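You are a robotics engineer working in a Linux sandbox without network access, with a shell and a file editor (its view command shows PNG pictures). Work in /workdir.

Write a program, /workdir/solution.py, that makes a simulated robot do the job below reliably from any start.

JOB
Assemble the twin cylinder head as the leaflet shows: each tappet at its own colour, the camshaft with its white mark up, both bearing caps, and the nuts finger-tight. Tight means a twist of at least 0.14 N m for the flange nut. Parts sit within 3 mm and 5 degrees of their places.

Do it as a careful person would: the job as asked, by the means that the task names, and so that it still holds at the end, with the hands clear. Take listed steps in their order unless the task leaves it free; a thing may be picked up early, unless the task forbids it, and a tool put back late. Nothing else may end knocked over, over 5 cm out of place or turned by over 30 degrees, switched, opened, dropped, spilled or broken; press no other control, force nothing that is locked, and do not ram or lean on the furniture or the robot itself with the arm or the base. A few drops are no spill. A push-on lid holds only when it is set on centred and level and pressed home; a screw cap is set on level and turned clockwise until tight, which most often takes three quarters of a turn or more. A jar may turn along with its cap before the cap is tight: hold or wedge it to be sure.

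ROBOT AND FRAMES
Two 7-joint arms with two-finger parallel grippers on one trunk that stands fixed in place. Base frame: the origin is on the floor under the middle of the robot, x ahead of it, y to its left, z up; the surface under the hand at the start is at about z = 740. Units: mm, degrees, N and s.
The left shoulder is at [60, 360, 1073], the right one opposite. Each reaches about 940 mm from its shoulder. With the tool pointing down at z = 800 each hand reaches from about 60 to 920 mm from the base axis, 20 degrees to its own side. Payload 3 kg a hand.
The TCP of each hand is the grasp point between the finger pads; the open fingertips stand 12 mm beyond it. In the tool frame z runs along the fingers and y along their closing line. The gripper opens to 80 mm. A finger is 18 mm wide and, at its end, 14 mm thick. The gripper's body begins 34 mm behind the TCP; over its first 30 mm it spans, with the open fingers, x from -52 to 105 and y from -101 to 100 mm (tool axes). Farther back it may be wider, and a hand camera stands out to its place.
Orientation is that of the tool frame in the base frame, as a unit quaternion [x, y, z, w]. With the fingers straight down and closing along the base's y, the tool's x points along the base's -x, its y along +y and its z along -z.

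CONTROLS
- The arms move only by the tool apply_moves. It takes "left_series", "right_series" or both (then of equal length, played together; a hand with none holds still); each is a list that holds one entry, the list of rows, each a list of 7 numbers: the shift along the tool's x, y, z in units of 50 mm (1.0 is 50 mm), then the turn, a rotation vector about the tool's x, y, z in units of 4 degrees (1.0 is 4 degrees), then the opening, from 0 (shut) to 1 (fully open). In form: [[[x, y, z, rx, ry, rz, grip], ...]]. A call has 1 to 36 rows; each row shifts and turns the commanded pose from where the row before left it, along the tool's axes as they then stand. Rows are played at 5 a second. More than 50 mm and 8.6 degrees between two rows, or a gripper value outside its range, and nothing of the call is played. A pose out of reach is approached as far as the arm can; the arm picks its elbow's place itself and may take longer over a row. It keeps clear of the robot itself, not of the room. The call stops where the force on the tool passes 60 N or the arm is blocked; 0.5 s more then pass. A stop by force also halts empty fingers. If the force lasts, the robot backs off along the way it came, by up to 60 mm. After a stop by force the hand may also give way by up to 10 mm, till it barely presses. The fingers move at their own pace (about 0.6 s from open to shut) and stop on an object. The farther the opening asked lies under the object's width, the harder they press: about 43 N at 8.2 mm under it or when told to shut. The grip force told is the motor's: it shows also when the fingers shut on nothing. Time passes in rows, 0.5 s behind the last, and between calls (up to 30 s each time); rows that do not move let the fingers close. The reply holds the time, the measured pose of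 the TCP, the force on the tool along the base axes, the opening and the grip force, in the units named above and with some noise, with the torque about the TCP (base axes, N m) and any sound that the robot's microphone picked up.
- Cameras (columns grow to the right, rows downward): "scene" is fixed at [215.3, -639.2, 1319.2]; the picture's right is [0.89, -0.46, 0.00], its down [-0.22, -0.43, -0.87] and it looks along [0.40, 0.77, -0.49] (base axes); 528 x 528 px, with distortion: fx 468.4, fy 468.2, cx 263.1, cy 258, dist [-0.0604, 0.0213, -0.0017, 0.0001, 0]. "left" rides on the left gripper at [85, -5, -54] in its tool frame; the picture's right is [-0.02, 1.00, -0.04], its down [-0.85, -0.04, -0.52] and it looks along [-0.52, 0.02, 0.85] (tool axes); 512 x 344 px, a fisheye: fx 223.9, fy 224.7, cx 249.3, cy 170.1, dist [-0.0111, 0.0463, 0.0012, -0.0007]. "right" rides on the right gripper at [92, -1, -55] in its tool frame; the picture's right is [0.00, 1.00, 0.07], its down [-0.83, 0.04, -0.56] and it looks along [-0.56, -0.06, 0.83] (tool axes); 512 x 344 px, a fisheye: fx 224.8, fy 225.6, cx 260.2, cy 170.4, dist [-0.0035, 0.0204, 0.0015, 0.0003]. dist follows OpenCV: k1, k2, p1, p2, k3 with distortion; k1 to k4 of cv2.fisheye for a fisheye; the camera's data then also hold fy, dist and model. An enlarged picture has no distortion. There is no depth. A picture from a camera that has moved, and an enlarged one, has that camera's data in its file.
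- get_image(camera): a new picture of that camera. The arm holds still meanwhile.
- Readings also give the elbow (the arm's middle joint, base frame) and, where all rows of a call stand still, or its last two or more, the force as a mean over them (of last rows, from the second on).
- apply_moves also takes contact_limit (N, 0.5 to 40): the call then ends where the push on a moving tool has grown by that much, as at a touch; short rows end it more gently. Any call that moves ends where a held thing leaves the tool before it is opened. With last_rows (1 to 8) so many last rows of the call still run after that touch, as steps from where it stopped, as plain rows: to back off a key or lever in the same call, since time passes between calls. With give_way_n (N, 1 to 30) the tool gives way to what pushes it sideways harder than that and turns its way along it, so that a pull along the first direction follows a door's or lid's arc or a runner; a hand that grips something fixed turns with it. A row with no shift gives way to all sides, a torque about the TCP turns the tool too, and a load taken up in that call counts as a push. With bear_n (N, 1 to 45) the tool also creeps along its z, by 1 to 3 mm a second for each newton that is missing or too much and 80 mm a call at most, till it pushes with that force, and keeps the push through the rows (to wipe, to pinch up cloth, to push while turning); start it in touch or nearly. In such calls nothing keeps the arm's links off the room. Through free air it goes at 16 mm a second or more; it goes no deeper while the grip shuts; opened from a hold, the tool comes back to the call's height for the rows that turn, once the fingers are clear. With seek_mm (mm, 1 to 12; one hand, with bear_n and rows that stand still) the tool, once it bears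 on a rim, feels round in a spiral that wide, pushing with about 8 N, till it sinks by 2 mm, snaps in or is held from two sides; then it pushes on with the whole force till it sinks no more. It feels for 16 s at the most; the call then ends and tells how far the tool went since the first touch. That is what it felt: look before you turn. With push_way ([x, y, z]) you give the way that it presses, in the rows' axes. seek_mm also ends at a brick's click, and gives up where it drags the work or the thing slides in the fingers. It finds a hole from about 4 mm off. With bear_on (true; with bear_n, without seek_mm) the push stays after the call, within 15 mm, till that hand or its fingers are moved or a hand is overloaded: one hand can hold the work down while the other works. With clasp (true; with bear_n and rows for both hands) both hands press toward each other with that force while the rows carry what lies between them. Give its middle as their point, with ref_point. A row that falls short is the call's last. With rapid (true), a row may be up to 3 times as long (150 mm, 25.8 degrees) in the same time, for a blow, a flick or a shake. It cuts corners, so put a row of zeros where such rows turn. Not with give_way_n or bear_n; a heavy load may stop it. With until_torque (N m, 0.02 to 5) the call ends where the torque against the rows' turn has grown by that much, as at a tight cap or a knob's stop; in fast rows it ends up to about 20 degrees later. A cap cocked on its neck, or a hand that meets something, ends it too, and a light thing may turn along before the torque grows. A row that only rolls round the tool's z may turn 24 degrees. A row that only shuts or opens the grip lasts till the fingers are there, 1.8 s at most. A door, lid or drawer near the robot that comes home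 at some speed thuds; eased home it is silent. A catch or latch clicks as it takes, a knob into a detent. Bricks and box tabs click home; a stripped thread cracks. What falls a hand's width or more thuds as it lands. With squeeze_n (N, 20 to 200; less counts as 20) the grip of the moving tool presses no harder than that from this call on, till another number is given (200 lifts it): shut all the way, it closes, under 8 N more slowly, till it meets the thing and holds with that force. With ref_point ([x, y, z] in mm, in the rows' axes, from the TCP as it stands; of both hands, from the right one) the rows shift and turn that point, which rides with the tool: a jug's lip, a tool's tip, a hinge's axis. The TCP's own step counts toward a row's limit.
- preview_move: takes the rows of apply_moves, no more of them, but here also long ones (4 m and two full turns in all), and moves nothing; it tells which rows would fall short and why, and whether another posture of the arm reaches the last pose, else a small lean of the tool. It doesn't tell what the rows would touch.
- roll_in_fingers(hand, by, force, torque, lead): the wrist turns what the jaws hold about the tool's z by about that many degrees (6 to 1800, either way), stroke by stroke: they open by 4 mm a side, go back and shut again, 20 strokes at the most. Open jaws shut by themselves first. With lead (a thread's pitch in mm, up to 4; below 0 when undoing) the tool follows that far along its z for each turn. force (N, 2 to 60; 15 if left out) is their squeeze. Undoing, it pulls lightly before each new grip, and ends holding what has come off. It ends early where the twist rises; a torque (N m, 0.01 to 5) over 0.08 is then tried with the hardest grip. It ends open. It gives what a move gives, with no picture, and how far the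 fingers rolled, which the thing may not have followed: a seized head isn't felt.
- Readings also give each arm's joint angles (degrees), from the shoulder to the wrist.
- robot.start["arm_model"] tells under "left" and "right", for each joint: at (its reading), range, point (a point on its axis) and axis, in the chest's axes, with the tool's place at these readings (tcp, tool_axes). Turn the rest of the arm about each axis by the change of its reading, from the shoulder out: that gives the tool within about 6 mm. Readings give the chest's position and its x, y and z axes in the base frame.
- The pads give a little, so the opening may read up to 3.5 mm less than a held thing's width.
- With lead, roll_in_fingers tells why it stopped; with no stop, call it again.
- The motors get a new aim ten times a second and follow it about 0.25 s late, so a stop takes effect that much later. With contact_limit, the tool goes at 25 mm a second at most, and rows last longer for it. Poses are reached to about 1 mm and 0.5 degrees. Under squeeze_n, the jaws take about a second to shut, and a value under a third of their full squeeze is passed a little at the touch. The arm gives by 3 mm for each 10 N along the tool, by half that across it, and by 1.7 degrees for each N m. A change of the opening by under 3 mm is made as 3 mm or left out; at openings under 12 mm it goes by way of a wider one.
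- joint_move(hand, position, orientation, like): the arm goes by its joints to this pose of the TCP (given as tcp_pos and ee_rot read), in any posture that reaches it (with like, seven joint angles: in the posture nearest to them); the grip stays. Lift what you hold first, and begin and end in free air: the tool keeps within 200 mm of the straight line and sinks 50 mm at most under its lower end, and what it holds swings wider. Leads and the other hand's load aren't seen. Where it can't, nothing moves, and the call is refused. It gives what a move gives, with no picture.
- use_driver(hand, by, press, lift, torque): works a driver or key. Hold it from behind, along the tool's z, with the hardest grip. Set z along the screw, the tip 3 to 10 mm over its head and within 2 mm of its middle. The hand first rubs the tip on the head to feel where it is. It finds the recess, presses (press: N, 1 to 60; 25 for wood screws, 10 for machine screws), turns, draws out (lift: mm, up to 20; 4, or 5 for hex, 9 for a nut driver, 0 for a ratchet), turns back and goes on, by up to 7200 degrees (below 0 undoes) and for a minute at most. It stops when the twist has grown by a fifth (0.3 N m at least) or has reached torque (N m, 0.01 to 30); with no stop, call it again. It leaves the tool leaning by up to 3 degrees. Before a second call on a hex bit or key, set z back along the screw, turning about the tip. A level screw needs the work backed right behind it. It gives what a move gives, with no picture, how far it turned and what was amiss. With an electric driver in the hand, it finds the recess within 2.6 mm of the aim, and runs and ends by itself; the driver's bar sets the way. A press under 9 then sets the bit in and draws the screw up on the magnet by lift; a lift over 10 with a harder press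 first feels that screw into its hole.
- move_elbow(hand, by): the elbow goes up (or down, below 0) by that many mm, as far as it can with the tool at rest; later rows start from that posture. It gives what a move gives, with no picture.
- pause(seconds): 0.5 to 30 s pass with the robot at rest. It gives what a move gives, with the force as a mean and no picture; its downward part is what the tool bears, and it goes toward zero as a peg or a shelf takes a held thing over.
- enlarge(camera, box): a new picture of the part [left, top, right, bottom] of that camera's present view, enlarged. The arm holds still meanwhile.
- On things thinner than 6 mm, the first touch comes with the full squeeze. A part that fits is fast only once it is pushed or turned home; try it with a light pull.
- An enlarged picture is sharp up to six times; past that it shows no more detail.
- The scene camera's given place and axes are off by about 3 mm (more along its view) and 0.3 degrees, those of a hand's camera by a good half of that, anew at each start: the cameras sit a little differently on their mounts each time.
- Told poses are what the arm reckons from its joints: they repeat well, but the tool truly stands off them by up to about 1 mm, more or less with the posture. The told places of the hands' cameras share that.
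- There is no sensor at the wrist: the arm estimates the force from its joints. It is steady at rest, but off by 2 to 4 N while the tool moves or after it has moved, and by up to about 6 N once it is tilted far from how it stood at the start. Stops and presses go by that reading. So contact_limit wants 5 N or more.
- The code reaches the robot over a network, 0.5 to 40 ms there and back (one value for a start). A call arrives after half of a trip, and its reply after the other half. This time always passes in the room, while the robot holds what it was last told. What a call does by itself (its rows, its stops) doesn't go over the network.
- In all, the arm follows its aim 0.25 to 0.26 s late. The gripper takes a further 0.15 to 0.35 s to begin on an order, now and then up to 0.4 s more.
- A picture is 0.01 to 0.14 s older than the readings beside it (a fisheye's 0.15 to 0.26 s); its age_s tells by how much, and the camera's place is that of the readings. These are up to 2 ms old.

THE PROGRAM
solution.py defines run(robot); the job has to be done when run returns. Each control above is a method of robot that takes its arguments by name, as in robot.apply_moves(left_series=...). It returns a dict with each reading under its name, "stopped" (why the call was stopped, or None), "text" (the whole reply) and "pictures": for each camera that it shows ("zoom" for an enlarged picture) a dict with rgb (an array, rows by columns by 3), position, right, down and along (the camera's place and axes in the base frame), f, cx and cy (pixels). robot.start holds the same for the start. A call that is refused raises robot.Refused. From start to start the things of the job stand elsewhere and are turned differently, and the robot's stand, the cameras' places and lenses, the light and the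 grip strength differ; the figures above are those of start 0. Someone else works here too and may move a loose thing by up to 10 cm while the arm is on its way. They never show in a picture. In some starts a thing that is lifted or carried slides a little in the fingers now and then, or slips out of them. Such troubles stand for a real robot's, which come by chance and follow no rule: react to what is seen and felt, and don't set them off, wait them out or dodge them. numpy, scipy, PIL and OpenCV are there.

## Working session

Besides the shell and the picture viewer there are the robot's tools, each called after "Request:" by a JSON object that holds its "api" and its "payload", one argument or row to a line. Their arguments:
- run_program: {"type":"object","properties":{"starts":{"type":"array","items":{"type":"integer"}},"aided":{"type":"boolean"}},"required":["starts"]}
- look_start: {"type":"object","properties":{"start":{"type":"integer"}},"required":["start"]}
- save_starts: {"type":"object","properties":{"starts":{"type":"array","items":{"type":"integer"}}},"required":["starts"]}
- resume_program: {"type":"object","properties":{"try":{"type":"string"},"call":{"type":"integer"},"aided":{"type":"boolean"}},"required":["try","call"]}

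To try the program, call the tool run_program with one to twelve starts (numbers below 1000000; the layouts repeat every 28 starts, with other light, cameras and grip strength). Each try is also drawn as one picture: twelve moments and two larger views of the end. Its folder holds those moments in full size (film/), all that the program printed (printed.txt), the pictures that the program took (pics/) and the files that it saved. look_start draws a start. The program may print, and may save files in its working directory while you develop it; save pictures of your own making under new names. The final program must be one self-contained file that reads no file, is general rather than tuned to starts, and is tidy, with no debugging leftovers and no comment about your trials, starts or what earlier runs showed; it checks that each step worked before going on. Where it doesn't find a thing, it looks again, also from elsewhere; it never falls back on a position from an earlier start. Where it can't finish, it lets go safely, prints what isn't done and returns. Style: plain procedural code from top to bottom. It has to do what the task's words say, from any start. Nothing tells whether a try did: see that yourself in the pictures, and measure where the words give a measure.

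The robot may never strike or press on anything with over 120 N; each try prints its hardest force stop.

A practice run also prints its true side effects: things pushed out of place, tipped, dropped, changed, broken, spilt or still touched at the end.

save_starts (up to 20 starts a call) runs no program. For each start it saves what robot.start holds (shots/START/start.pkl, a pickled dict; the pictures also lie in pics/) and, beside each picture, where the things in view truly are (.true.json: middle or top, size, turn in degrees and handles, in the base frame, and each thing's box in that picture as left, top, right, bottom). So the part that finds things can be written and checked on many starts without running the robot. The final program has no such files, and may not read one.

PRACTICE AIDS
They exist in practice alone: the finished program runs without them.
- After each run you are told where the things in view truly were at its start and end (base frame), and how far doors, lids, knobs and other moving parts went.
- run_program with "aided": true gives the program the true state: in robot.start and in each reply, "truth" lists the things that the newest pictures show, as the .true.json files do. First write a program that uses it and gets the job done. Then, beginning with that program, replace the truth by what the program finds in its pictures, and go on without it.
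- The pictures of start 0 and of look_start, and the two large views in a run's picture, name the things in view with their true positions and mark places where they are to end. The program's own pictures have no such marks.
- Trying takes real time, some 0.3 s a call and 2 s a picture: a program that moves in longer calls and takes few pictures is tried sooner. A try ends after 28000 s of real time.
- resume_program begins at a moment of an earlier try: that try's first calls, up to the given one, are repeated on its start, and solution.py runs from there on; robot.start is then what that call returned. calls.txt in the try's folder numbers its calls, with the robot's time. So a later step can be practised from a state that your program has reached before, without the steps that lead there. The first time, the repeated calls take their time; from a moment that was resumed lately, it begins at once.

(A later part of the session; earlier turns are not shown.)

```bash
cd /workdir; cat src/h_handle.py
```

```text
# ---------------------------------------------------------------- handling a part


def views_of(world, arm, part, pose):
    """Close pictures of a part; the camshaft needs two."""
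    if part.kind == "camshaft":
        return [picture(world, arm, apply(pose, (x * world.scale, 0, 0)), 58, part) for x in (-95, 45)]
    return [picture(world, arm, pose[:3, 3], np.linalg.norm(part.model["corners"], axis=1).max() + 14, part)]


def look_again(world, arm, part):
    """Measure a loose part from close by; one that is no longer there is forgotten."""
    views, pose = views_of(world, arm, part, part.pose), part.pose
    if part.kind != "camshaft":
        foot = np.r_[pose[:2, 3], apply(pose, part.model["corners"])[:, 2].min()]
        _, pose = identify({part.kind: part.model}, views[0], foot, 10) or (None, pose)
    pose = refit(part, pose, views, (3, 3, 1, 1, 1, 4))
    if pose is None or not looks_right(part.kind, part.model, pose, views[0]):
        print(f"A {part.kind} does not show where it was seen before.")
        forget(world, part, doubtful=True)
        return False
    either_way = part.kind == "tappet" and tappet_end(part.model, pose, views[0])[1] is None
    part.pose = end_for_end(pose) if either_way and pose[:3, 2] @ part.pose[:3, 2] < 0 else pose
    part.colour = tappet_colour(part, views[0])
    return True


def holds(arm):
    """Whether there is still something between the shut fingers."""
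    return arm.gap > 5


def measure_held(world, arm):
    """See how the part sits in the fingers; tells whether it shows there.

    One picture tells little about depth, so that is measured only if the part has slid.
    """
    if not holds(arm):
        return False
    views = views_of(world, arm, arm.part, arm.tool @ arm.held)
    tool = views[0]["tool"]
    expected = tool @ arm.held
    x, _, z = (arm.held - arm.mount)[:3, 3]
    axes = (tool @ frame(pitch=np.degrees(np.arctan2(x, z))))[:3, :3]
    pose = refit(arm.part, expected, views, (3, 1, 3, 1.9, 5, 1.9), axes)
    if pose is None:
        return False
    if abs((pose - expected)[:3, 3] @ axes[:, 0]) < 1 and angle_between(pose[:3, 2], expected[:3, 2]) < 3:
        pose, _ = fit(arm.part.model, shifted(pose, (expected - pose)[:3, 3]), views,
                      (1, 1, 0.15, 0.5, 0.5, 0.5), (2, 1, 1), axes)
    arm.held = inverse(tool) @ pose
    return True


def release_gap(arm):
    """The fingers open a little to let go, but fully to lower a cap that leans on one of them."""
    return 80 if has_to_tip(arm.part.kind, arm.held) else arm.gap + 8


def let_go(arm, rise=35):
    """Open the fingers and lift them off."""
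    arm.part.pose, opening = arm.tool @ arm.held, release_gap(arm)
    arm.part = None
    set_fingers(arm, opening)
    withdraw(arm, drawn_back(arm.aim, rise))


def shut_on(world, grip):
    """Shut the fingers; tells whether they hold the part, turned into line or as it lay.

    Where the camera has failed to make the part out before, a gap of the right width has to do.
    """
    arm, part = grip.arm, grip.part
    set_fingers(arm, 0)
    arm.gripped_at = arm.tool
    for pose in (grip.tool @ grip.held, part.pose):
        arm.part, arm.held = part, inverse(arm.tool) @ pose
        arm.held[1, 3] = (inverse(grip.tool) @ pose)[1, 3]
        excess = arm.gap - span(part.model, arm.held)
        if excess < 3.5 and (measure_held(world, arm) or excess > -5 and distrust(world, arm, grip.tool)):
            return True
    arm.part = None
    set_fingers(arm, grip.opening)
    return False


def pick(world, parts, seat):
    """Grip one of the parts; gives the arm that holds it, or None."""
    grip = plan_grip(world, parts, seat)
    for _ in range(3):
        if grip is None:
            return None
        arm, part, hover = grip.arm, grip.part, drawn_back(grip.tool)
        arm.opening = grip.opening
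        if not (travel(world, arm, hover) and look_again(world, arm, part) and part.colour in (seat.colour, None)):
            break
        grip = plan_grip(world, [part], seat)
        if grip is None or grip.arm is not arm or turn_between(hover, grip.tool) > 45:
            continue
        arm.opening = grip.opening
        if travel(world, arm, drawn_back(grip.tool)):
            arrived = move_exactly(arm, grip.tool, 7, 0.9) or distance(arm.tool, grip.tool) < 1.5
            if arrived and shut_on(world, grip):
                return arm
        withdraw(arm, drawn_back(grip.tool))
        break
    world.failures.append((arm, drawn_back(hover, -HOVER)))
    return None


def places_to_set_down(world, arm, seat):
    """Poses of the hand that lay its part on free table, or the camshaft on its rest, with their costs."""
    part, options = arm.part, []
    body = body_of(arm, release_gap(arm))
    if part.kind == "camshaft" and world.rest is not None:
        options += [(-20, world.rest @ frame((0, 0, REST_Z * world.scale), yaw, 0, roll) @ inverse(arm.held))
                    for yaw in (0, 180) for roll in range(0, 360, 10)]
    free = CELL * ndimage.distance_transform_edt(ndimage.binary_closing(world.bare))[::6, ::6]
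    free -= np.linalg.norm(part.model["corners"], axis=1).max()
    spots = [(3 + max(0, 70 - room) / 10 + np.linalg.norm(spot[:2] - arm.tool[:2, 3]) / 150
              + 4 * max(strain(hand, tool_frame(spot + world.table * UP)) for hand in world.arms), spot)
             for spot, room in zip(GRID[::6, ::6][free > 25], free[free > 25])]
    for yaw in range(0, 360, 30):
        tool = tool_frame(world.table * UP, yaw, *table_lean(part.kind, arm.held))
        lowest = min(apply(tool @ arm.held, part.model["corners"])[:, 2].min(), apply(tool, body)[:, 2].min() - 2)
        options += [(cost, shifted(tool, spot + (world.table - lowest) * UP)) for cost, spot in spots]
    aligned = part.kind == "camshaft"
    return [(cost + 5 * strain(arm, tool) + turn_between(arm.aim, tool) / 90 + distrust(world, arm, tool)
             + aligned * turn_between(tool @ arm.held, seat.poses[0]) / 3, tool)
            for cost, tool in options if strain(arm, tool) < 1]


def set_down(world, arm, seat):
    """Lay the part down as near upright as can be, else back where it lay, unless it has slipped out.

    Either way it is then looked for anew.
    """
    part = arm.part
    part.pose = arm.tool @ arm.held
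    body = body_of(arm, release_gap(arm))
    others = [(other.model, other.pose) for other in world.parts if other is not part]
    tools = (tool for _, tool in sorted(places_to_set_down(world, arm, seat), key=lambda option: option[0])
             if all(room_for(world, arm, body, drawn_back(tool, by)) > 3 for by in (0, HOVER / 2, HOVER))
             and clearance(apply(tool @ arm.held, part.model["edges"][:, :3]), others, 40) > 30)
    for tool in itertools.chain(itertools.islice(tools, 0, 60, 5), [arm.gripped_at]):
        if holds(arm) and can_follow(world, arm, tool) and travel(world, arm, shifted(tool, 35 * UP)):
            move(arm, tool, 4, contact_limit=8)
            if distance(arm.tool, tool) < 12:
                let_go(arm, HOVER)
                break
    if arm.part and holds(arm):
        raise RuntimeError(f"there is no place to lay the {part.kind} down")
    print(f"A {part.kind}", "has slipped out of the fingers." if arm.part else "was laid down for a new grip.")
    arm.part = None
    world.failures.append((arm, arm.gripped_at))
    forget(world, part)


def drag_clear(world, arm):
    """Pull the camshaft lengthwise out from beside the head, so that its middle can be gripped.

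    Where a lobe catches on something, the hand steps aside, one way and then the other.
    """
    part = arm.part
    way = unit((arm.aim - part.pose)[:3, 3] * (1, 1, 0))
    goal = shifted(arm.aim, 110 * way)
    for aside in (0, 10, -20):
        step = aside * np.cross(UP, way) + 4 * UP
        goal = shifted(goal, step)
        move(arm, shifted(arm.aim, step), 4, contact_limit=15)
        if move(arm, goal, 4, contact_limit=15):
            break
    let_go(arm, HOVER)
    forget(world, part)


def locate_head(world, arm, seat):
    """How far the head stands off its known place, as this camera sees it from here."""
    point = seat.poses[0][:3, 3]
    view = picture(world, arm, point, 120 if seat.kind == "camshaft" else 70)
    pose, score = fit(world.models["head"], world.head, [view], (1.5, 1.5, 1.5, 0.2, 0.2, 0.3), (3, 1.5, 1),
                      pivot=point)
    return pose @ inverse(world.head) if score > 0.25 else np.eye(4)


def line_up(world, arm, seat):
    """Bring the held part right over its seat; gives the hand's pose that would seat it, or None."""
    lift = (ENTRY[seat.kind] * world.scale + 8) * UP
    offset = None
    for _ in range(5):
        _, seated = plan_seating(world, arm, arm.part, arm.held, seat)
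        if seated is None:
            return None
        goal = (np.eye(4) if offset is None else offset) @ seated @ inverse(arm.held)
        hover = shifted(goal, lift)
        if offset is not None and distance(arm.tool, hover) < 12 and turn_between(arm.tool, hover) < 4:
            move_exactly(arm, shifted(hover, -4 * UP))
            seat.offset = offset
            return goal if holds(arm) else None
        if can_follow(world, arm, goal) and travel(world, arm, shifted(hover, 4 * UP)) and measure_held(world, arm):
            offset = locate_head(world, arm, seat)
            continue
        if holds(arm):
            world.failures.append((arm, goal))
        if not measure_held(world, arm):
            return None
    return None


def lower_in(world, arm, seat, goal):
    """Lower the part as far as the fingers have room; tells whether its seat now guides it."""
    body, guided = body_of(arm, arm.gap + 8), GUIDED[seat.kind] * world.scale
    lifts = np.arange(7 * world.scale if seat.kind == "nut" else -0.5, guided - 1, 0.5)
    margin = 4.5 if seat.kind == "cap" else 1.5
    lift = next((lift for lift in lifts if room_for(world, arm, body, shifted(goal, lift * UP)) > margin), lifts[-1])
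    if not move(arm, shifted(goal, lift * UP), 3, contact_limit=9) and arm.tool[2, 3] > goal[2, 3] + guided:
        move(arm, at_height(arm.aim, goal[2, 3] + lift), 1.5, contact_limit=12)
    if seat.kind != "camshaft" and arm.tool[2, 3] > goal[2, 3] + guided and holds(arm):
        play(arm, [arm.aim] * 3, bear_n=8, seek_mm=3, push_way=(-arm.aim[2, :3]).tolist())
    return holds(arm) and arm.tool[2, 3] < goal[2, 3] + guided


def see_camshaft(world, part, place):
    """The pose of the camshaft in its bearings, seen from above, or None."""
    arm = go_and_see(world, place[:3, 3] + 260 * UP, place[:3, 3])
    view = picture(world, arm, apply(place, SHAFT_MIDDLE), 150, part)
    pose, score = fit_camshaft(part.model, place, view)
    if score < 0.33:
        return None
    return refit(part, shifted(pose, (place - pose)[:3, 3]), [view], (1, 1, 0.5, 1.9, 1.9, 1))


def see_small_part(world, arm, part, place):
    """The pose of a part that is somewhere between its seat and where it was let go, or None."""
    views = views_of(world, arm, part, blend(place, part.pose, 0.5))
    poses = (refit(part, at_height(place, z), views, (0.2, 0.2, 3, 1.9, 1.9, 1.9))
             for z in np.arange(place[2, 3] + 2, part.pose[2, 3] + 8, 6))
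    return next((pose for pose in poses if pose is not None), None)


def seat_error(world, arm, part, seat):
    """Look at a part in its seat; gives how high it stands and how far it is tilted, or None."""
    place = seat.offset @ min(seat.poses, key=lambda pose: turn_between(pose, part.pose))
    pose = see_camshaft(world, part, place) if part.kind == "camshaft" else see_small_part(world, arm, part, place)
    if pose is None:
        return None
    part.pose = pose
    return pose[2, 3] - place[2, 3], angle_between(pose[:3, 2], place[:3, 2])


def is_home(error):
    return error is not None and error[0] < 2 and error[1] < 4.5


def press_home(arm, part):
    """Push on the top of a part with the shut fingers."""
    start = arm.aim
    set_fingers(arm, 0)
    move(arm, shifted(start, (part.pose - start)[:3, 3] * (1, 1, 0)), 5, contact_limit=8)
    move(arm, at_height(arm.aim, part.pose[2, 3] - ENTRY[part.kind] / 2), 3, contact_limit=15)
    withdraw(arm, at_height(arm.aim, start[2, 3]))
    set_fingers(arm, 40)


def insert(world, arm, seat):
    """Put the held part into its seat and let go; tells whether that came about."""
    for _ in range(3):
        goal = line_up(world, arm, seat)
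        if goal is None:
            return False
        if lower_in(world, arm, seat, goal):
            let_go(arm)
            return True
        move(arm, at_height(arm.aim, goal[2, 3] + ENTRY[seat.kind] + 12), 4)
        world.failures.append((arm, goal))
    return False


def sits_well(world, arm, part, seat):
    """Check a part that was let go in its seat, and press it home if it stands high."""
    error = seat_error(world, arm, part, seat)
    if error and error[0] > 2:
        press_home(arm, part)
        error = seat_error(world, arm, part, seat)
    if error is None:
        forget(world, part)
    return is_home(error)


def stand_over_nut(world, nut):
    """Bring a hand over a nut, its pads facing two flats and its wrist free to turn; gives that arm.

    The hand stands upright unless the nut is too far away for that.
    """
    options, tips = [], nut.pose[:3, 3] + 23 * UP
    for arm, yaw, pitch in itertools.product(world.arms, range(-5, 355, 60), (0, -18, 18)):
        tool = tool_frame(tips, heading(nut.pose) + yaw, pitch) @ frame(-TIPS)
        effort = max(strain(arm, swung(tool, -turn, tips)) for turn in (0, 30, 60 if pitch else 90))
        detour = abs(to_polar(arm, tool) - stance(arm))[3] / 90 + distance(arm.aim, tool) / 150
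        cost = 4 * effort + 20 * (effort > 1.08) + abs(pitch) / 2 + detour + distrust(world, arm, tool)
        options.append((cost, arm, tool))
    for _, arm, tool in sorted(options, key=lambda option: option[0]):
        arm.opening = 24.0
        if can_follow(world, arm, tool) and travel(world, arm, tool):
            return arm
    raise RuntimeError("no hand gets to a nut to turn it")


def run_down(arm):
    """Roll the nut between the fingers until its twist rises."""
    for _ in range(3):
        reply = arm.robot.roll_in_fingers(hand=arm.hand, by=900, lead=LEAD, torque=0.18)
        note(arm, reply, resync=True)
        if reply["stopped"]:
            return


def twist_home(arm):
    """Turn a nut with the hardest grip, flat by flat and once round at most; tells whether it came to a stand.

    The torque reading is too coarse for so light a twist. But the nut's corners wedge the pads apart
    only once it takes all that the fingers can give, which is well over 0.14 N m.
    """
    start = arm.aim
    for stroke in range(1, 7):
        set_fingers(arm, 0)
        gaps = [arm.gap]
        while gaps[-1] < min(gaps) + 0.65 and len(gaps) <= 10:
            play(arm, [swung(arm.aim, -turn, apply(arm.aim, TIPS)) for turn in (2, 4, 6, 6)])
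            gaps.append(arm.gap)
        set_fingers(arm, 24)
        if gaps[-1] >= min(gaps) + 0.65:
            return True
        if not move_exactly(arm, shifted(start, -stroke * LEAD / 6 * UP)):
            break
    return False


def tighten(world, arm, nut, seat, snug=False):
    """Run a nut down its stud, unless it is snug already, and twist it home; false if it has left the stud."""
    tight = False
    for _ in range(12):
        seat.offset = locate_head(world, arm, seat)
        error = seat_error(world, arm, nut, seat)
        if error is None:
            forget(world, nut)
            return False
        if tight and is_home(error):
            return True
        arm = stand_over_nut(world, nut)
        hover, stud = arm.aim, locate_head(world, arm, seat) @ seat.poses[0]
        leans = angle_between(hover[:3, 2], -UP) > 9
        tips = np.r_[stud[:2, 3], nut.pose[2, 3] - (2 if leans else 3) * world.scale]
        if not move_exactly(arm, shifted(hover, tips - apply(hover, TIPS))):
            world.failures.append((arm, hover))
        elif snug or leans:
            snug, tight = False, twist_home(arm)
        else:
            run_down(arm)
            snug, tight = True, False
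        withdraw(arm, at_height(arm.aim, hover[2, 3]))
    raise RuntimeError("a nut does not come tight")


def loose_parts(world, seat):
    """The loose parts for this seat, else tappets that hide their colour; failing both, all is surveyed afresh."""
    for _ in range(3):
        if seat.kind in missing(world):
            survey(world)
        loose = [part for part in world.parts if part.kind == seat.kind and not part.seated]
        for colour in (seat.colour, None):
            if any(part.colour == colour for part in loose):
                return [part for part in loose if part.colour == colour]
        world.parts = [part for part in world.parts if part.seated]
    raise RuntimeError(f"a {seat.kind} is nowhere to be seen or cannot be gripped where it lies")


def install(world, seat):
    """Fetch a part for a seat and fit it, starting over whenever a step fails."""
    world.failures, world.doubts = [], []
    for _ in range(30):
        arm = pick(world, loose_parts(world, seat), seat)
        if arm is None:
            continue
        part = arm.part
        if by_the_end(arm.held):
            drag_clear(world, arm)
        elif not insert(world, arm, seat):
            set_down(world, arm, seat)
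        elif (tighten if seat.kind == "nut" else sits_well)(world, arm, part, seat):
            seat.part, seat.done, part.seated = part, True, True
            return
    raise RuntimeError(f"a {seat.kind} does not go into its place")
```

```bash
cd /workdir; cat src/f_survey.py src/z_run.py; ls runs/076_start496/pics | wc -l
```

```text
# ---------------------------------------------------------------- getting to know the work place

ROUGH_TABLE_Z = 740.0  # serves until the head is measured
EYE_HEIGHT = 420
STATIONS = ((0, -130), (-270, -70), (270, -70), (200, 90), (-200, 90), (0, 110), (430, -20), (-430, -20),
            (150, -220), (-150, -220), (400, 220), (-400, 220), (620, 60), (-620, 60))
NEEDED = {"tappet": 4, "camshaft": 1, "cap": 2, "nut": 4}


def over_head(world, x, y, z=0):
    return apply(world.head, (x, y, z))


def spot_head(world, model):
    """Look over the table from one place after another until the head shows."""
    for x, y in itertools.product((490, 620, 380), (130, -130, 400, -400)):
        target = np.array([x + 70, y, world.table])
        arm = go_and_see(world, np.array([x, y, world.table + EYE_HEIGHT]), target)
        view = picture(world, arm, target, 250)
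        pose, score = find_head(model, view, world.table)
        if score > 0.35:
            return pose, view
    raise RuntimeError("the cylinder head is nowhere to be seen")


def measure_head(world):
    """Find the head's pose, the scale of the set, the colours' order and the leaflet."""
    model = head_model()
    pose, first = spot_head(world, model)
    arm = min(world.arms, key=lambda arm: np.linalg.norm(arm.shoulder - pose[:3, 3]))
    close, wide = [], []
    for x, y in ((-150, -90), (150, -90), (130, 70), (-130, 70)):
        middle = apply(pose, (0, 0, RIM_Z))
        go_and_see(world, apply(pose, (x, y, 0)) + EYE_HEIGHT * UP, apply(pose, (x / 2, 70, 0)), [arm])
        close.append(dict(picture(world, arm, middle, 150), arm=arm))
        wide.append(picture(world, arm, apply(pose, (x / 2, 70, 0)), 290))
        starts = [magnified(pose, factor, first["pose"][:3, 3]) for factor in np.arange(0.94, 1.07, 0.02)]
        pose, _ = max((fit(model, start, [first] + close, (5, 5, 10, 0, 0, 2, 0.04), (8, 5, 3))
                       for start in starts), key=lambda result: result[1])
    pose, score = fit(model, pose, close, (3, 3, 5, 0, 0, 1, 0.02), (3, 1.5, 1.5))
    world.colours = [max((colour_at(view, apply(pose, patch_points(x))) for view in close),
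                         key=lambda result: result[1])[0] for x in BORE_X]
    if score < 0.3 or set(world.colours) != set(COLOURS):
        raise RuntimeError("the cylinder head does not look as expected")
    world.scale, world.table, world.bare_head = pose[2, 2], pose[2, 3], close
    world.head = magnified(pose, 1 / world.scale, pose[:3, 3])
    world.models = {name: scaled(make(), world.scale) for name, make in (
        ("head", head_model), ("rest", rest_model), ("tappet", tappet_model), ("camshaft", camshaft_model),
        ("cap", cap_model), ("nut", nut_model))}
    world.fixtures.append((world.models["head"], world.head))
    measure_leaflet(world, wide)


def measure_leaflet(world, views):
    """Add the leaflet to the things that the hands must keep clear of, with a wide margin if it shows badly."""
    shades = []
    for view in views:
        view["screens"] = view["fingers"] + world.fixtures
        bare, palest = map_table(world, view), view["log"].min(2)
        white = ndimage.grey_closing(palest, 25) > np.median(palest[bare] if bare.any() else palest) + 0.5
        shade = np.where(bare, -1, white & ~silhouette(view, view["screens"], 4))
        shades.append(cv2.GaussianBlur(shade.astype(np.float32), (0, 0), 4))
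    pose, score = find_leaflet(world.head, views, shades)
    scale = np.linalg.norm(pose[:3, 0])
    model = scaled(leaflet_model(4 if score > 0.4 else 25), scale)
    world.fixtures.append((model, magnified(pose, 1 / scale, pose[:3, 3])))


def map_table(world, view):
    """Add the bare table that a view shows to the map; gives its pixels."""
    round_head = apply(world.head, lattice((-250, 250), (-140, 80), (0, 0), 10).reshape(-1, 3))
    bare = bare_pixels(view, np.vstack([round_head, GRID[world.bare] + world.table * UP]))
    world.bare |= on_grid(view, bare, world.table)
    return bare


def add_part(world, kind, pose, view):
    part = SimpleNamespace(kind=kind, model=world.models[kind], pose=pose, seated=False)
    part.colour = tappet_colour(part, view)
    world.parts.append(part)


def forget(world, part, doubtful=False):
    """Strike a loose part off the list, so that it is looked for anew."""
    world.parts = [other for other in world.parts if other is not part or part.seated]
    world.last_seen = np.r_[part.pose[:2, 3], world.table]
    if doubtful:
        world.doubts.append(part.pose)


def is_mirage(world, pose):
    """Whether a part seen at this very place has come to nothing time and again."""
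    return sum(distance(doubt, pose) < 15 for doubt in world.doubts) >= 3


def missing(world):
    return [kind for kind, count in NEEDED.items() if sum(part.kind == kind for part in world.parts) < count]


def find_camshaft(world, arm, view, bare):
    """Look for the camshaft at the large spots of a view, on its rest and on the head."""
    model = world.models["camshaft"]
    spots = list(large_spots(view, odd_pixels(view, bare), world.table + 28)[:3])
    if world.rest is not None:
        spots += [apply(world.rest, (0, 0, REST_Z * world.scale)), over_head(world, 0, 0, SADDLE_Z * world.scale)]
    for spot in spots:
        pose, score = find_long_thing(model, view, spot, 70)
        if score > 0.2:
            close = picture(world, arm, apply(pose, SHAFT_MIDDLE), 160)
            pose, score = fit_camshaft(model, pose, close)
            if score > 0.36:
                add_part(world, "camshaft", pose, close)
                return


def find_rest(world, arm, view, bare):
    """Add the camshaft's rest to the things that the hands must keep clear of."""
    spots = [part.pose[:3, 3] for part in world.parts if part.kind == "camshaft"]
    for spot in spots + list(large_spots(view, odd_pixels(view, bare), world.table)[:2]):
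        spot = np.r_[spot[:2], world.table]
        if in_picture(view, spot, 40):
            pose, score = find_long_thing(world.models["rest"], picture(world, arm, spot, 170), spot, 100)
            if score > 0.48:
                world.rest = pose
                world.fixtures.append((world.models["rest"], pose))
                return


def look_over_table(world, arm, target, radius):
    """From where the hand stands, map the table round a target and name what lies there."""
    view = picture(world, arm, target, radius)
    bare = map_table(world, view)
    if "camshaft" in missing(world):
        find_camshaft(world, arm, view, bare)
    if world.rest is None and "camshaft" not in missing(world):
        view["screens"] = view["fingers"] + known_things(world)
        find_rest(world, arm, view, bare)
    models = {kind: world.models[kind] for kind in ("tappet", "cap", "nut")}
    tried = []
    while set(missing(world)) & set(models) and len(tried) < 18:
        view["screens"] = view["fingers"] + known_things(world)
        spots = [spot for spot in small_spots(view, odd_pixels(view, bare), world.table)
                 if np.linalg.norm(spot - target) < radius and all(np.linalg.norm(spot - old) > 22 for old in tried)]
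        if not spots:
            return
        tried.append(spots[0])
        close = picture(world, arm, spots[0] + 10 * UP, 75)
        found = identify(models, close, spots[0], 30)
        if found and not is_mirage(world, found[1]):
            add_part(world, *found, close)


def look_as_before(world, earlier, point, radius):
    """A new picture from where an earlier one was taken."""
    arm = earlier["arm"]
    arm.opening = 80.0
    make_way(world, arm)
    if not travel(world, arm, earlier["tool"]):
        travel(world, arm, earlier["tool"])
    return picture(world, arm, point, radius)


def search_head(world):
    """Look for missing parts on and round the head, by what has changed since it was bare."""
    middle = over_head(world, 0, 0, RIM_Z * world.scale)
    views = [look_as_before(world, earlier, middle, 150) for earlier in world.bare_head]
    known = [(part.model, part.pose) for part in world.parts]
    changes = [new_edges(view, earlier, middle[2] - 20) * ~silhouette(view, known, 4)
               for view, earlier in zip(views, world.bare_head)]
    blots = [cv2.GaussianBlur(change, (0, 0), 3) for change in changes]
    for spot in changed_spots(world.head, views, changes)[:5]:
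        kinds = [kind for kind in missing(world) if kind != "camshaft"]
        if not kinds:
            return
        near = spot + ring(8, 6)
        shown = [in_sight(view, near).mean() * sample(view, near, blot).mean() for view, blot in zip(views, blots)]
        pair = []
        for k in np.argsort(shown)[-2:]:
            close = look_as_before(world, world.bare_head[k], spot, 60)
            pair.append(dict(close, unchanged=sample(views[k], level_under(close, spot[2]), blots[k])[..., 0] < 0.05))
        for kind in kinds:
            pose = find_tumbled(kind, world.models[kind], pair, spot)
            if pose is not None and not is_mirage(world, pose):
                add_part(world, kind, pose, pair[1])
                break


def survey(world):
    """Look for every part that is not accounted for, first where one was last seen."""
    stations = [over_head(world, x, y) for x, y in STATIONS]
    if world.last_seen is not None:
        stations = sorted(stations + [world.last_seen], key=lambda at: np.linalg.norm(at - world.last_seen))
    for count, station in enumerate(stations, 1):
        if not missing(world):
            return
        try:
            arm = go_and_see(world, station + EYE_HEIGHT * UP, station)
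        except RuntimeError:
            continue
        look_over_table(world, arm, station, 240)
        if count == (2 if world.last_seen is not None else len(stations)) and missing(world):
            search_head(world)


# ---------------------------------------------------------------- the job


def align_camshaft(world):
    """Turn the white mark up again if the camshaft has rolled in its bearings."""
    seat = next(seat for seat in world.seats if seat.kind == "camshaft")
    for _ in range(3):
        error = seat_error(world, None, seat.part, seat)
        if error is None or error[1] < 2.8:
            return
        arm = pick(world, [seat.part], seat)
        if arm:
            pose = arm.tool @ arm.held
            upright = pose @ frame(roll=-np.degrees(np.arctan2(pose[2, 1], pose[2, 2])))
            move(arm, upright @ inverse(pose) @ arm.aim, 1, contact_limit=20)
            let_go(arm)


def retighten(world):
    """Go over the nuts twice more, since each one eases its neighbour on the cap as it comes tight."""
    for seat in [seat for seat in world.seats if seat.kind == "nut"] * 2:
        seat.done = False
        seat.done = tighten(world, stand_over_nut(world, seat.part), seat.part, seat, snug=True)


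def inspect(world):
    """Look over the finished head; a part that has left its place counts as not done."""
    arm = go_and_see(world, over_head(world, 0, -60, 380), over_head(world, 0, 0, SADDLE_Z))
    for seat in reversed(world.seats):
        if seat.done and seat.kind != "tappet":
            seat.offset = locate_head(world, arm, seat)
            seat.done = is_home(seat_error(world, arm, seat.part, seat))


def clear_hands(world):
    """Lower what a hand still holds until it is borne, let go of it and park both hands."""
    for arm in world.arms:
        if arm.part and holds(arm):
            move(arm, at_height(arm.aim, world.table), 5, contact_limit=8)
            let_go(arm, HOVER)
    make_way(world, None)


def new_world(robot):
    """What is known of the work place.

    bare maps the free table, fixtures are models to keep clear of, failures are poses at which
    a hand has failed and doubts are poses at which a part did not turn out to be.
    """
    return SimpleNamespace(arms=[new_arm(robot, hand) for hand in ("left", "right")], table=ROUGH_TABLE_Z,
                           bare=np.zeros(GRID.shape[:2], bool), fixtures=[], parts=[], seats=[],
                           failures=[], doubts=[], rest=None, last_seen=None)


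def assemble(world):
    for arm in world.arms:
        calibrate_camera(world, arm)
    measure_head(world)
    world.seats = list_seats(world)
    survey(world)
    for kind, seats in itertools.groupby(world.seats, lambda seat: seat.kind):
        for seat in seats:
            install(world, seat)
        if kind != "tappet":
            align_camshaft(world)
    retighten(world)
    inspect(world)


def run(robot):
    world = new_world(robot)
    try:
        assemble(world)
    except (RuntimeError, ValueError, cv2.error, robot.Refused) as trouble:
        print("Stopped:", trouble)
    undone = [f"{seat.colour or ''} {seat.kind}".strip() for seat in world.seats if not seat.done]
    if undone or not world.seats:
        print("Not fitted:", ", ".join(undone) or "all parts")
    else:
        print("The cylinder head is assembled.")
    clear_hands(world)
520
```

```bash
cd /workdir; cat src/d_finding.py; cat w/build.sh
```

```text
# ---------------------------------------------------------------- finding things in pictures

LEAST_SCORE = {"tappet": 0.39, "camshaft": 0.3, "cap": 0.41, "nut": 0.34}
HUES = {"red": 0, "yellow": 50, "green": 135, "blue": 220}


def colour_match(rgb, colour):
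    """How well pixels show one of the four marking colours, from 0 to 1."""
    pixels = np.asarray(rgb, np.float32)
    hue, saturation, value = cv2.cvtColor(pixels.reshape(-1, 1, 3), cv2.COLOR_RGB2HSV)[:, 0].T
    width = 22 if colour in ("red", "yellow") else 40
    match = (np.exp(-(wrap(hue - HUES[colour]) / width) ** 4) * np.clip((saturation - 0.15) / 0.25, 0, 1)
             * np.clip(value * saturation / 20, 0, 1))
    return match.reshape(pixels.shape[:-1])


def colour_at(view, points):
    """The marking colour that shows best at these points, and how well."""
    rgb = sample(view, points, view["rgb"])
    matches = [colour_match(rgb, colour).mean() for colour in COLOURS]
    return COLOURS[np.argmax(matches)], max(matches)


def patch_points(x):
    """Points on the colour patch beside the bore at x."""
    return block(x + np.arange(-6, 7, 3), (-59, -57), (RIM_Z,))


def head_guesses(view, table):
    """Poses of the head that would explain a row of the four colours, the likeliest first."""
    maps = {colour: cv2.GaussianBlur(colour_match(view["rgb"], colour), (0, 0), 2.5) for colour in COLOURS}
    spots = []
    for colour in ("green", "blue"):
        _, _, stats, centres = cv2.connectedComponentsWithStats((maps[colour] > 0.2).astype(np.uint8))
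        spots.append(on_level(view, centres[(stats[:, 4] > 25) & (stats[:, 4] < 3000)], table + RIM_Z))
    patches = np.array([(x, -61, RIM_Z - 4) for x in BORE_X])
    guesses = []
    for green, blue in itertools.product(*spots):
        for order in itertools.permutations(COLOURS):
            along = (blue - green) / (BORE_X[order.index("blue")] - BORE_X[order.index("green")])
            scale = np.linalg.norm(along)
            if not 0.8 < scale < 1.2:
                continue
            pose = frame(yaw=np.degrees(np.arctan2(along[1], along[0]))) @ np.diag([scale] * 3 + [1])
            pose[:3, 3] = green - apply(pose, patches[order.index("green")])
            match = min(sample(view, apply(pose, [patch]), maps[colour]).item()
                        for patch, colour in zip(patches, order))
            if match > 0.15:
                guesses.append((match, pose))
    return [pose for _, pose in sorted(guesses, key=lambda guess: -guess[0])[:8]]


def find_head(model, view, table):
    """The head's pose, scale included, in one view, and how well it fits."""
    poses = [pose @ frame((0, -61, 0), yaw) @ np.diag([scale, scale, scale, 1]) @ frame((0, 61, 0))
             for pose in head_guesses(view, table) for yaw in (-4, 0, 4) for scale in (0.96, 1.04)]
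    fits = [fit(model, pose, [view], (5, 5, 0, 0, 0, 4, 0.05), (10, 6, 4, 3))
            for _, pose in scan(model, poses, view, 3, 15)[:3]]
    return max(fits, key=lambda result: result[1], default=(None, 0.0))


def resting(model, pose, level):
    """The pose lowered or raised until the model touches the level."""
    return shifted(pose, UP * (level - apply(pose, model["corners"])[:, 2].min()))


def ways_to_lie(kind):
    """For each face or edge that a small part can lie on, its turns about the vertical."""
    faces = {"tappet": [(0, 0, 15), (90, 0, 360), (180, 0, 15)],
             "nut": [(0, 0, 60), (100, 30, 360), (94, 0, 360), (180, 0, 60)],
             "cap": [(0, 0, 180), (90, 0, 180), (180, 0, 180), (270, 0, 180)]}[kind]
    return [[frame(yaw=yaw, pitch=pitch) @ frame(yaw=spin) for yaw in range(0, turn, 6 if kind == "cap" else 15)]
            for pitch, spin, turn in faces]


def silhouette(view, things, grow=0):
    """The pixels that these models cover."""
    mask = np.zeros(view["rgb"].shape[:2], np.uint8)
    for model, pose in things:
        for solid in model["solids"]:
            pixels = np.clip(project(view, apply(pose, solid["corners"])), -2e4, 2e4)
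            cv2.fillConvexPoly(mask, cv2.convexHull(pixels.round().astype(np.int32)), 1)
    return cv2.dilate(mask, disc(grow)) > 0


def disc(radius):
    return cv2.getStructuringElement(cv2.MORPH_ELLIPSE, (2 * round(radius) + 1,) * 2)


def tappet_end(model, pose, view):
    """The colour on the end of a tappet that faces the camera, and whether the pose has that as its top."""
    facing = unit(view["pose"][:3, 3] - pose[:3, 3]) @ pose[:3, 2]
    end = np.sign(facing) * model["corners"][:, 2].max()
    points = apply(pose, lathe([(5, end), (10, end)]))
    points = points[in_sight(view, points)]
    if abs(facing) < 0.17 or len(points) < 8:
        return None, None
    rgb = np.median(sample(view, points, view["rgb"]), 0) + 4
    hue, saturation, _ = cv2.cvtColor(np.float32([[rgb]]), cv2.COLOR_RGB2HSV)[0, 0]
    colour = min(COLOURS, key=lambda colour: abs(wrap(hue - HUES[colour])))
    return (colour if saturation > 0.38 else None), facing > 0


def tappet_colour(part, view):
    """The colour of a tappet that stands upright; in the shade of any other pose it is not to be trusted."""
    upright = part.kind == "tappet" and part.pose[2, 2] > 0.7
    return tappet_end(part.model, part.pose, view)[0] if upright else None


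def shines_lengthwise(model, pose, view):
    """Whether the side of a lying tappet shows the stripes of light that run along a polished cylinder."""
    radius, _, top = model["corners"].max(0)
    side = apply(pose, [ring(radius, z) for z in top * np.linspace(-0.6, 0.6, 5)])
    facing = unit(side[2] - pose[:3, 3]) @ unit(view["pose"][:3, 3] - pose[:3, 3]) > 0.45
    light = sample(view, side[:, facing])[..., 2]
    return light.mean(0).std() > max(0.15, 2 * light.mean(1).std())


def shows_proper_face(model, pose, view):
    """Whether a cap shows the even top or the shaded arch that this pose turns to the camera."""
    facing = unit(view["pose"][:3, 3] - pose[:3, 3]) @ pose[:3, 2]
    face = np.sign(facing) * model["corners"][:, 2].max()
    points = apply(pose, lattice((-5, 5), (-17, 17), (face, face), 2)[:, :, 0])
    if abs(facing) < 0.55 or not in_sight(view, points.reshape(-1, 3)).all():
        return True
    light = np.median(sample(view, points).mean(2), 0)
    return (abs(light[2:] - light[:-2]).max() > 0.3) == (facing < 0)


def looks_right(kind, model, pose, view):
    """Whether the colours agree: a gleaming brass nut, a grey cap, a bright tappet coloured on its top alone."""
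    if kind == "tappet":
        colour, top = tappet_end(model, pose, view)
        return top in (None, colour is not None) and (abs(pose[2, 2]) > 0.5 or shines_lengthwise(model, pose, view))
    rgb = view["rgb"][silhouette(view, [(model, pose)])]
    core = view["log"][silhouette(view, [(scaled(model, 0.7), pose)])]
    if len(core) < 10:
        return False
    brass = np.mean(colour_match(rgb, "yellow") * (rgb.min(1) < 0.55 * rgb.max(1)))
    if kind == "nut":
        return brass > 0.25 and core.mean(1).std() > 0.13
    return brass < 0.6 and (kind == "camshaft" or shows_proper_face(model, pose, view))


def weight_of_match(model, pose, view, score):
    """The length of the edges that a fit explains beyond chance, in mm."""
    points = visible_edges(model, pose, view)[0]
    cells = project(view, points) * pixel_size(view, pose[:3, 3]) // 3
    return 3 * len(np.unique(cells, axis=0)) * (score - 0.2)


def could_lie(model, pose, view):
    """Whether a part at this pose is mostly in sight and not inside a known thing."""
    seen, facing = (len(visible_edges(model, pose, view, screened)[0]) for screened in (True, False))
    return seen > 0.55 * facing and clearance(apply(pose, 0.5 * model["edges"][:, :3]), view["screens"]) > -1.5


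def fits_all_round(model, pose, view):
    """Whether the fit rests on more than straight lines that all run the same way."""
    _, normals, offsets, strengths, floor = edge_peaks(model, pose, view, 1)
    support = (strengths * np.exp(-0.5 * (offsets / (1.5 * floor[:, None])) ** 2)).max(1)
    across = abs(normals @ np.linalg.eigh((normals.T * support) @ normals)[1][:, -1]) < 0.94
    return support[across].sum() > 0.24 * across.sum()


def settle(kind, model, start, view):
    """Fit a part from a pose in which it lies flat; it may turn out to be propped up on something."""
    tilt = 5 if rolls(kind, start) else 1
    pose, score = fit(model, start, [view], (2, 2, 1, tilt, tilt, 6), (2.5, 1.5, 1))
    if 0.22 < score < 0.55:
        propped, better = fit(model, pose, [view], (4, 4, 5, 10, 10, 6), (5, 3, 2, 1.5, 1))
        if better - 0.1 > score:
            return propped, better - 0.1
    return pose, score


def rolls(kind, pose):
    """Whether this is a round part lying on its side."""
    return kind in ("tappet", "nut") and abs(pose[2, 2]) < 0.5


def identify(models, view, spot, radius):
    """The small part that lies on the level of a spot and near it: its kind and pose, or None."""
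    matches = []
    known = 0.7 * silhouette(view, view["screens"], 3)
    for kind, model in models.items():
        for turns in ways_to_lie(kind):
            poses = [resting(model, shifted(turn, spot), spot[2]) for turn in turns]
            best = [pose for _, pose in scan(model, poses, view, 1.2 if kind == "cap" else 0.8, radius, known)[:6]]
            for start in best + [end_for_end(pose) for pose in best] if rolls(kind, turns[0]) else best[:4]:
                pose, score = settle(kind, model, start, view)
                if (score > LEAST_SCORE[kind] and could_lie(model, pose, view) and fits_all_round(model, pose, view)
                        and looks_right(kind, model, pose, view)):
                    matches.append((weight_of_match(model, pose, view, score), kind, pose))
    return max(matches, key=lambda match: match[0])[1:] if matches else None


def refit(part, pose, views, slack, axes=np.eye(3)):
    """A part's pose near the expected one, or None if it does not show there."""
    starts = [pose]
    for k, side in itertools.product(np.nonzero(np.array(slack) >= 2)[0], (-1.5, 1.5)):
        change = np.eye(6)[k] * side * slack[k]
        starts.append(shifted(pose, axes @ change[:3]))
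        starts[-1][:3, :3] = Rotation.from_rotvec(axes @ change[3:], degrees=True).as_matrix() @ pose[:3, :3]
    best, found = LEAST_SCORE[part.kind], None
    for start, spin in itertools.product(starts, (0, -20, 20) if part.kind == "nut" else (0,)):
        fitted, score = fit(part.model, start @ frame(yaw=spin), views, slack, (4, 2, 1, 1), axes)
        if score > best:
            best, found = score + 0.02, fitted
    return found


def find_long_thing(model, view, spot, radius):
    """The pose of the camshaft or its rest, lying level near a spot, and how well it fits."""
    poses = [frame(spot, yaw) for yaw in range(0, 360, 3)]
    fits = [fit(model, pose, [view], (5, 5, 1, 0, 0, 3), (6, 3, 2))
            for _, pose in scan(model, poses, view, 2, radius, 0.7 * silhouette(view, view["screens"], 2))[:8]]
    return max(fits, key=lambda result: result[1], default=(None, 0.0))


def find_mark(model, pose, view):
    """The roll from this pose of the camshaft at which its white mark shows, or None."""
    scale = model["corners"][:, 0].min() / -140
    rim = apply(pose, scale * np.array([ring(21.3, x, count=360, phase=90)[:, [2, 0, 1]] for x in (-137, -135, -133)]))
    light = sample(view, rim).min(2).mean(0)
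    inside, left, right = (np.roll(ndimage.uniform_filter1d(light, size, mode="wrap"), by)
                           for size, by in ((13, 0), (3, 13), (3, -13)))
    facing = np.sum(unit(rim[1] - rim[1].mean(0)) * unit(view["pose"][:3, 3] - rim[1]), 1) > 0.4
    contrast = (inside - np.maximum(left, right)) * facing * in_sight(view, rim[1])
    return wrap(contrast.argmax()) if contrast.max() > 0.42 else None


def fit_camshaft(model, pose, view):
    """The camshaft's pose from a rough one that may be rolled or the wrong way round, and its score."""
    starts = []
    for turn in (np.eye(4), frame(2 * SHAFT_MIDDLE, 180), frame(yaw=180)):
        poses = [pose @ turn @ frame(yaw=yaw, pitch=pitch, roll=roll)
                 for yaw in (-1.5, 1.5) for pitch in (-5, 0, 5) for roll in range(0, 360, 20)]
        starts += [start for _, start in scan(model, poses, view, 1.5, 25)[:4]]
    for _ in range(3):
        fits = [fit(model, start, [view], (3, 3, 6, 12, 4, 2), (5, 3, 2, 1.5), start[:3, :3]) for start in starts]
        pose, score = max(fits, key=lambda result: result[1], default=(pose, 0.0))
        mark = find_mark(model, pose, view)
        starts = [pose @ frame(roll=roll) for roll in (range(0, 360, 20) if mark is None else [mark])]
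    return pose, score


# ---------------------------------------------------------------- the table top

CELL = 5
GRID = lattice((100, 1300), (-1100, 1100), (0, 0), CELL)[:, :, 0]


def on_grid(view, mask, table):
    """A picture's mask carried over to the cells of the table."""
    cells = GRID + table * UP
    return in_picture(view, cells) & (sample(view, cells, mask.astype(np.float32))[..., 0] > 0.5)


def roughness(image):
    return np.linalg.norm([ndimage.gaussian_filter(image, (1.2, 1.2, 0), order)
                           for order in ((1, 0, 0), (0, 1, 0))], axis=(0, 3))


def bare_pixels(view, known):
    """The pixels that show nothing but table top, grown from points known to do so."""
    pixels = project(view, known[in_picture(view, known)]).round().astype(int)
    covered = silhouette(view, view["screens"], 1)
    seeds = tuple(pixels[~covered[pixels[:, 1], pixels[:, 0]]].T[::-1])
    if len(seeds[0]) < 20:
        return np.zeros_like(covered)
    tint = unit(cv2.GaussianBlur(view["rgb"].astype(np.float32), (0, 0), 1.2) + 4)
    table = unit(np.median(tint[seeds], 0))
    alike = np.linalg.norm(tint - table, axis=2) < max(0.06, 0.45 * np.linalg.norm(table - 3 ** -0.5))
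    labels, _ = ndimage.label(ndimage.binary_opening(alike & ~covered & (roughness(view["log"]) < 0.06)))
    counts = np.bincount(labels[seeds], minlength=labels.max() + 1)
    return (labels > 0) & (counts[labels] > 10)


def odd_pixels(view, bare):
    """How much each pixel on the table differs from its top, where no known thing accounts for it."""
    top = np.zeros(bare.shape, np.uint8)
    if bare.any():
        cv2.fillConvexPoly(top, cv2.convexHull(cv2.findNonZero(bare.astype(np.uint8))), 1)
    weight = cv2.GaussianBlur(bare.astype(np.float32), (0, 0), 12)[..., None]
    ground = cv2.GaussianBlur(view["log"] * bare[..., None], (0, 0), 12) / (weight + 1e-6)
    odd = np.minimum(np.linalg.norm(view["log"] - ground, axis=2), 0.8)
    return cv2.GaussianBlur(odd * ((top > 0) & ~bare & ~silhouette(view, view["screens"], 3)), (0, 0), 3.5)


def large_spots(view, odd, level):
    """The middles of the large odd patches, the largest first."""
    _, _, stats, centres = cv2.connectedComponentsWithStats((odd > 0.25).astype(np.uint8))
    order = 1 + np.argsort(-stats[1:, 4])
    return on_level(view, centres[order[stats[order, 4] > 1800]], level)


def small_spots(view, odd, level):
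    """Points of the table where a small part may lie, the likeliest first."""
    rows, columns = np.nonzero((odd > 0.25) & (odd == ndimage.maximum_filter(odd, 15)))
    order = np.argsort(-odd[rows, columns])
    return on_level(view, np.c_[columns, rows][order], level + 10) - 10 * UP


def new_edges(view, earlier, level):
    """How strongly each pixel shows an edge that an earlier view from the same place lacks, from 0 to 1."""
    before = ndimage.maximum_filter(roughness(sample(earlier, level_under(view, level))), 5)
    return np.clip((roughness(view["log"]) - 1.2 * before - 0.02) / 0.06, 0, 1)


def changed_spots(head, views, changes):
    """Points on and round the head where the views agree that something is new, the likeliest first."""
    points = apply(head, lattice((-172, 172), (-104, 104), (8, 160), 4))
    votes = [sample(view, points, cv2.GaussianBlur(change, (0, 0), 7))[..., 0] for view, change in zip(views, changes)]
    near = np.max(votes, 0) > 0.1
    seen = np.array([in_sight(view, points[near]) for view in views])
    points, agreed = points[near], np.sum(np.sqrt(np.array(votes)[:, near]) * seen, 0) / (seen.sum(0) + 0.7)
    spots = []
    while agreed.max(initial=0) > 0.2:
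        spots.append(points[agreed.argmax()])
        agreed[np.linalg.norm(points - spots[-1], axis=1) < 28] = 0
    return spots


def all_turns(kind):
    """Orientations that cover every way in which a part can be caught."""
    spins = {"tappet": (0,), "nut": (0, 30), "cap": range(0, 180, 12)}[kind]
    return [frame(yaw=yaw, pitch=pitch) @ frame(yaw=spin) for pitch in range(0, 181, 15) for spin in spins
            for yaw in np.linspace(0, 360, 1 + int(23 * np.sin(np.radians(pitch))), endpoint=False)]


def find_tumbled(kind, model, views, spot):
    """The pose of a part that lies anyhow near a spot, from two views, or None."""
    poses = [shifted(turn, spot) for turn in all_turns(kind)]
    cell, radius = (1.5, 30) if kind == "cap" else (1.0, 22)
    guesses, matches = [], []
    for view in views:
        fits = [fit(model, start, [view], (3, 3, 5, 8, 8, 8), (4, 2.5, 1.5, 1))
                for _, start in scan(model, poses, view, cell, radius, view["unchanged"])[:20]]
        for pose, _ in sorted(fits, key=lambda result: -weight_of_match(model, result[0], view, result[1]))[:6]:
            ray = unit((pose - view["pose"])[:3, 3])
            guesses.append(max((fit(model, shifted(pose, depth * ray), views, (3, 3, 5, 3, 3, 3), (3, 2, 1))
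                                for depth in range(-18, 19, 6)), key=lambda result: result[1])[0])
    for pose in guesses + [guess @ frame(pitch=180) for guess in guesses]:
        scores = [fit(model, pose, [view], (1, 1, 1, 1, 1, 1), (2, 1, 1))[1] for view in views]
        weight = sum(weight_of_match(model, pose, view, score) for view, score in zip(views, scores)
                     if looks_right(kind, model, pose, view))
        if weight > 0 and np.mean(scores) > LEAST_SCORE[kind] and any(could_lie(model, pose, view) for view in views):
            matches.append((weight, pose))
    return max(matches, key=lambda match: match[0], default=(0, None))[1]


def find_leaflet(head, views, shades):
    """The leaflet's pose, scale included, and how well it fits; shades are 1 where white and -1 on bare table."""
    slope = frame(roll=60)
    sheet = apply(slope, lattice((-195, 195), (15, 282), (0, 0), 50).reshape(-1, 3))
    beside = np.vstack([apply(slope, block((-235, 235), range(0, 200, 40), (0,))),
                        block(range(-200, 201, 40), (-20,), (0,))])
    feet = apply(head, lattice((-500, 500), (60, 460), (0, 0), 20).reshape(-1, 3))
    guesses = []
    for yaw in heading(head) + np.arange(-40, 41, 4):
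        match = 0
        for (view, shade), (points, weight) in itertools.product(zip(views, shades), ((sheet, 1), (beside, -0.6))):
            points = feet[:, None] + apply(frame(yaw=yaw), points)
            match += weight * np.mean(sample(view, points, shade)[..., 0] * in_picture(view, points), 1)
        guesses.append((match.max(), frame(feet[match.argmax()], yaw)))
    model = leaflet_model()
    return max((fit(model, pose, views, (15, 10, 2, 1, 0, 3, 0.04), (30, 15, 8, 4))
                for _, pose in sorted(guesses, key=lambda guess: -guess[0])[:6]), key=lambda result: result[1])


#!/bin/bash
cd /workdir; cat src/*.py > solution.py; for f in "$@"; do cat w/$f.py >> solution.py; done; python3 -c "import solution"
```

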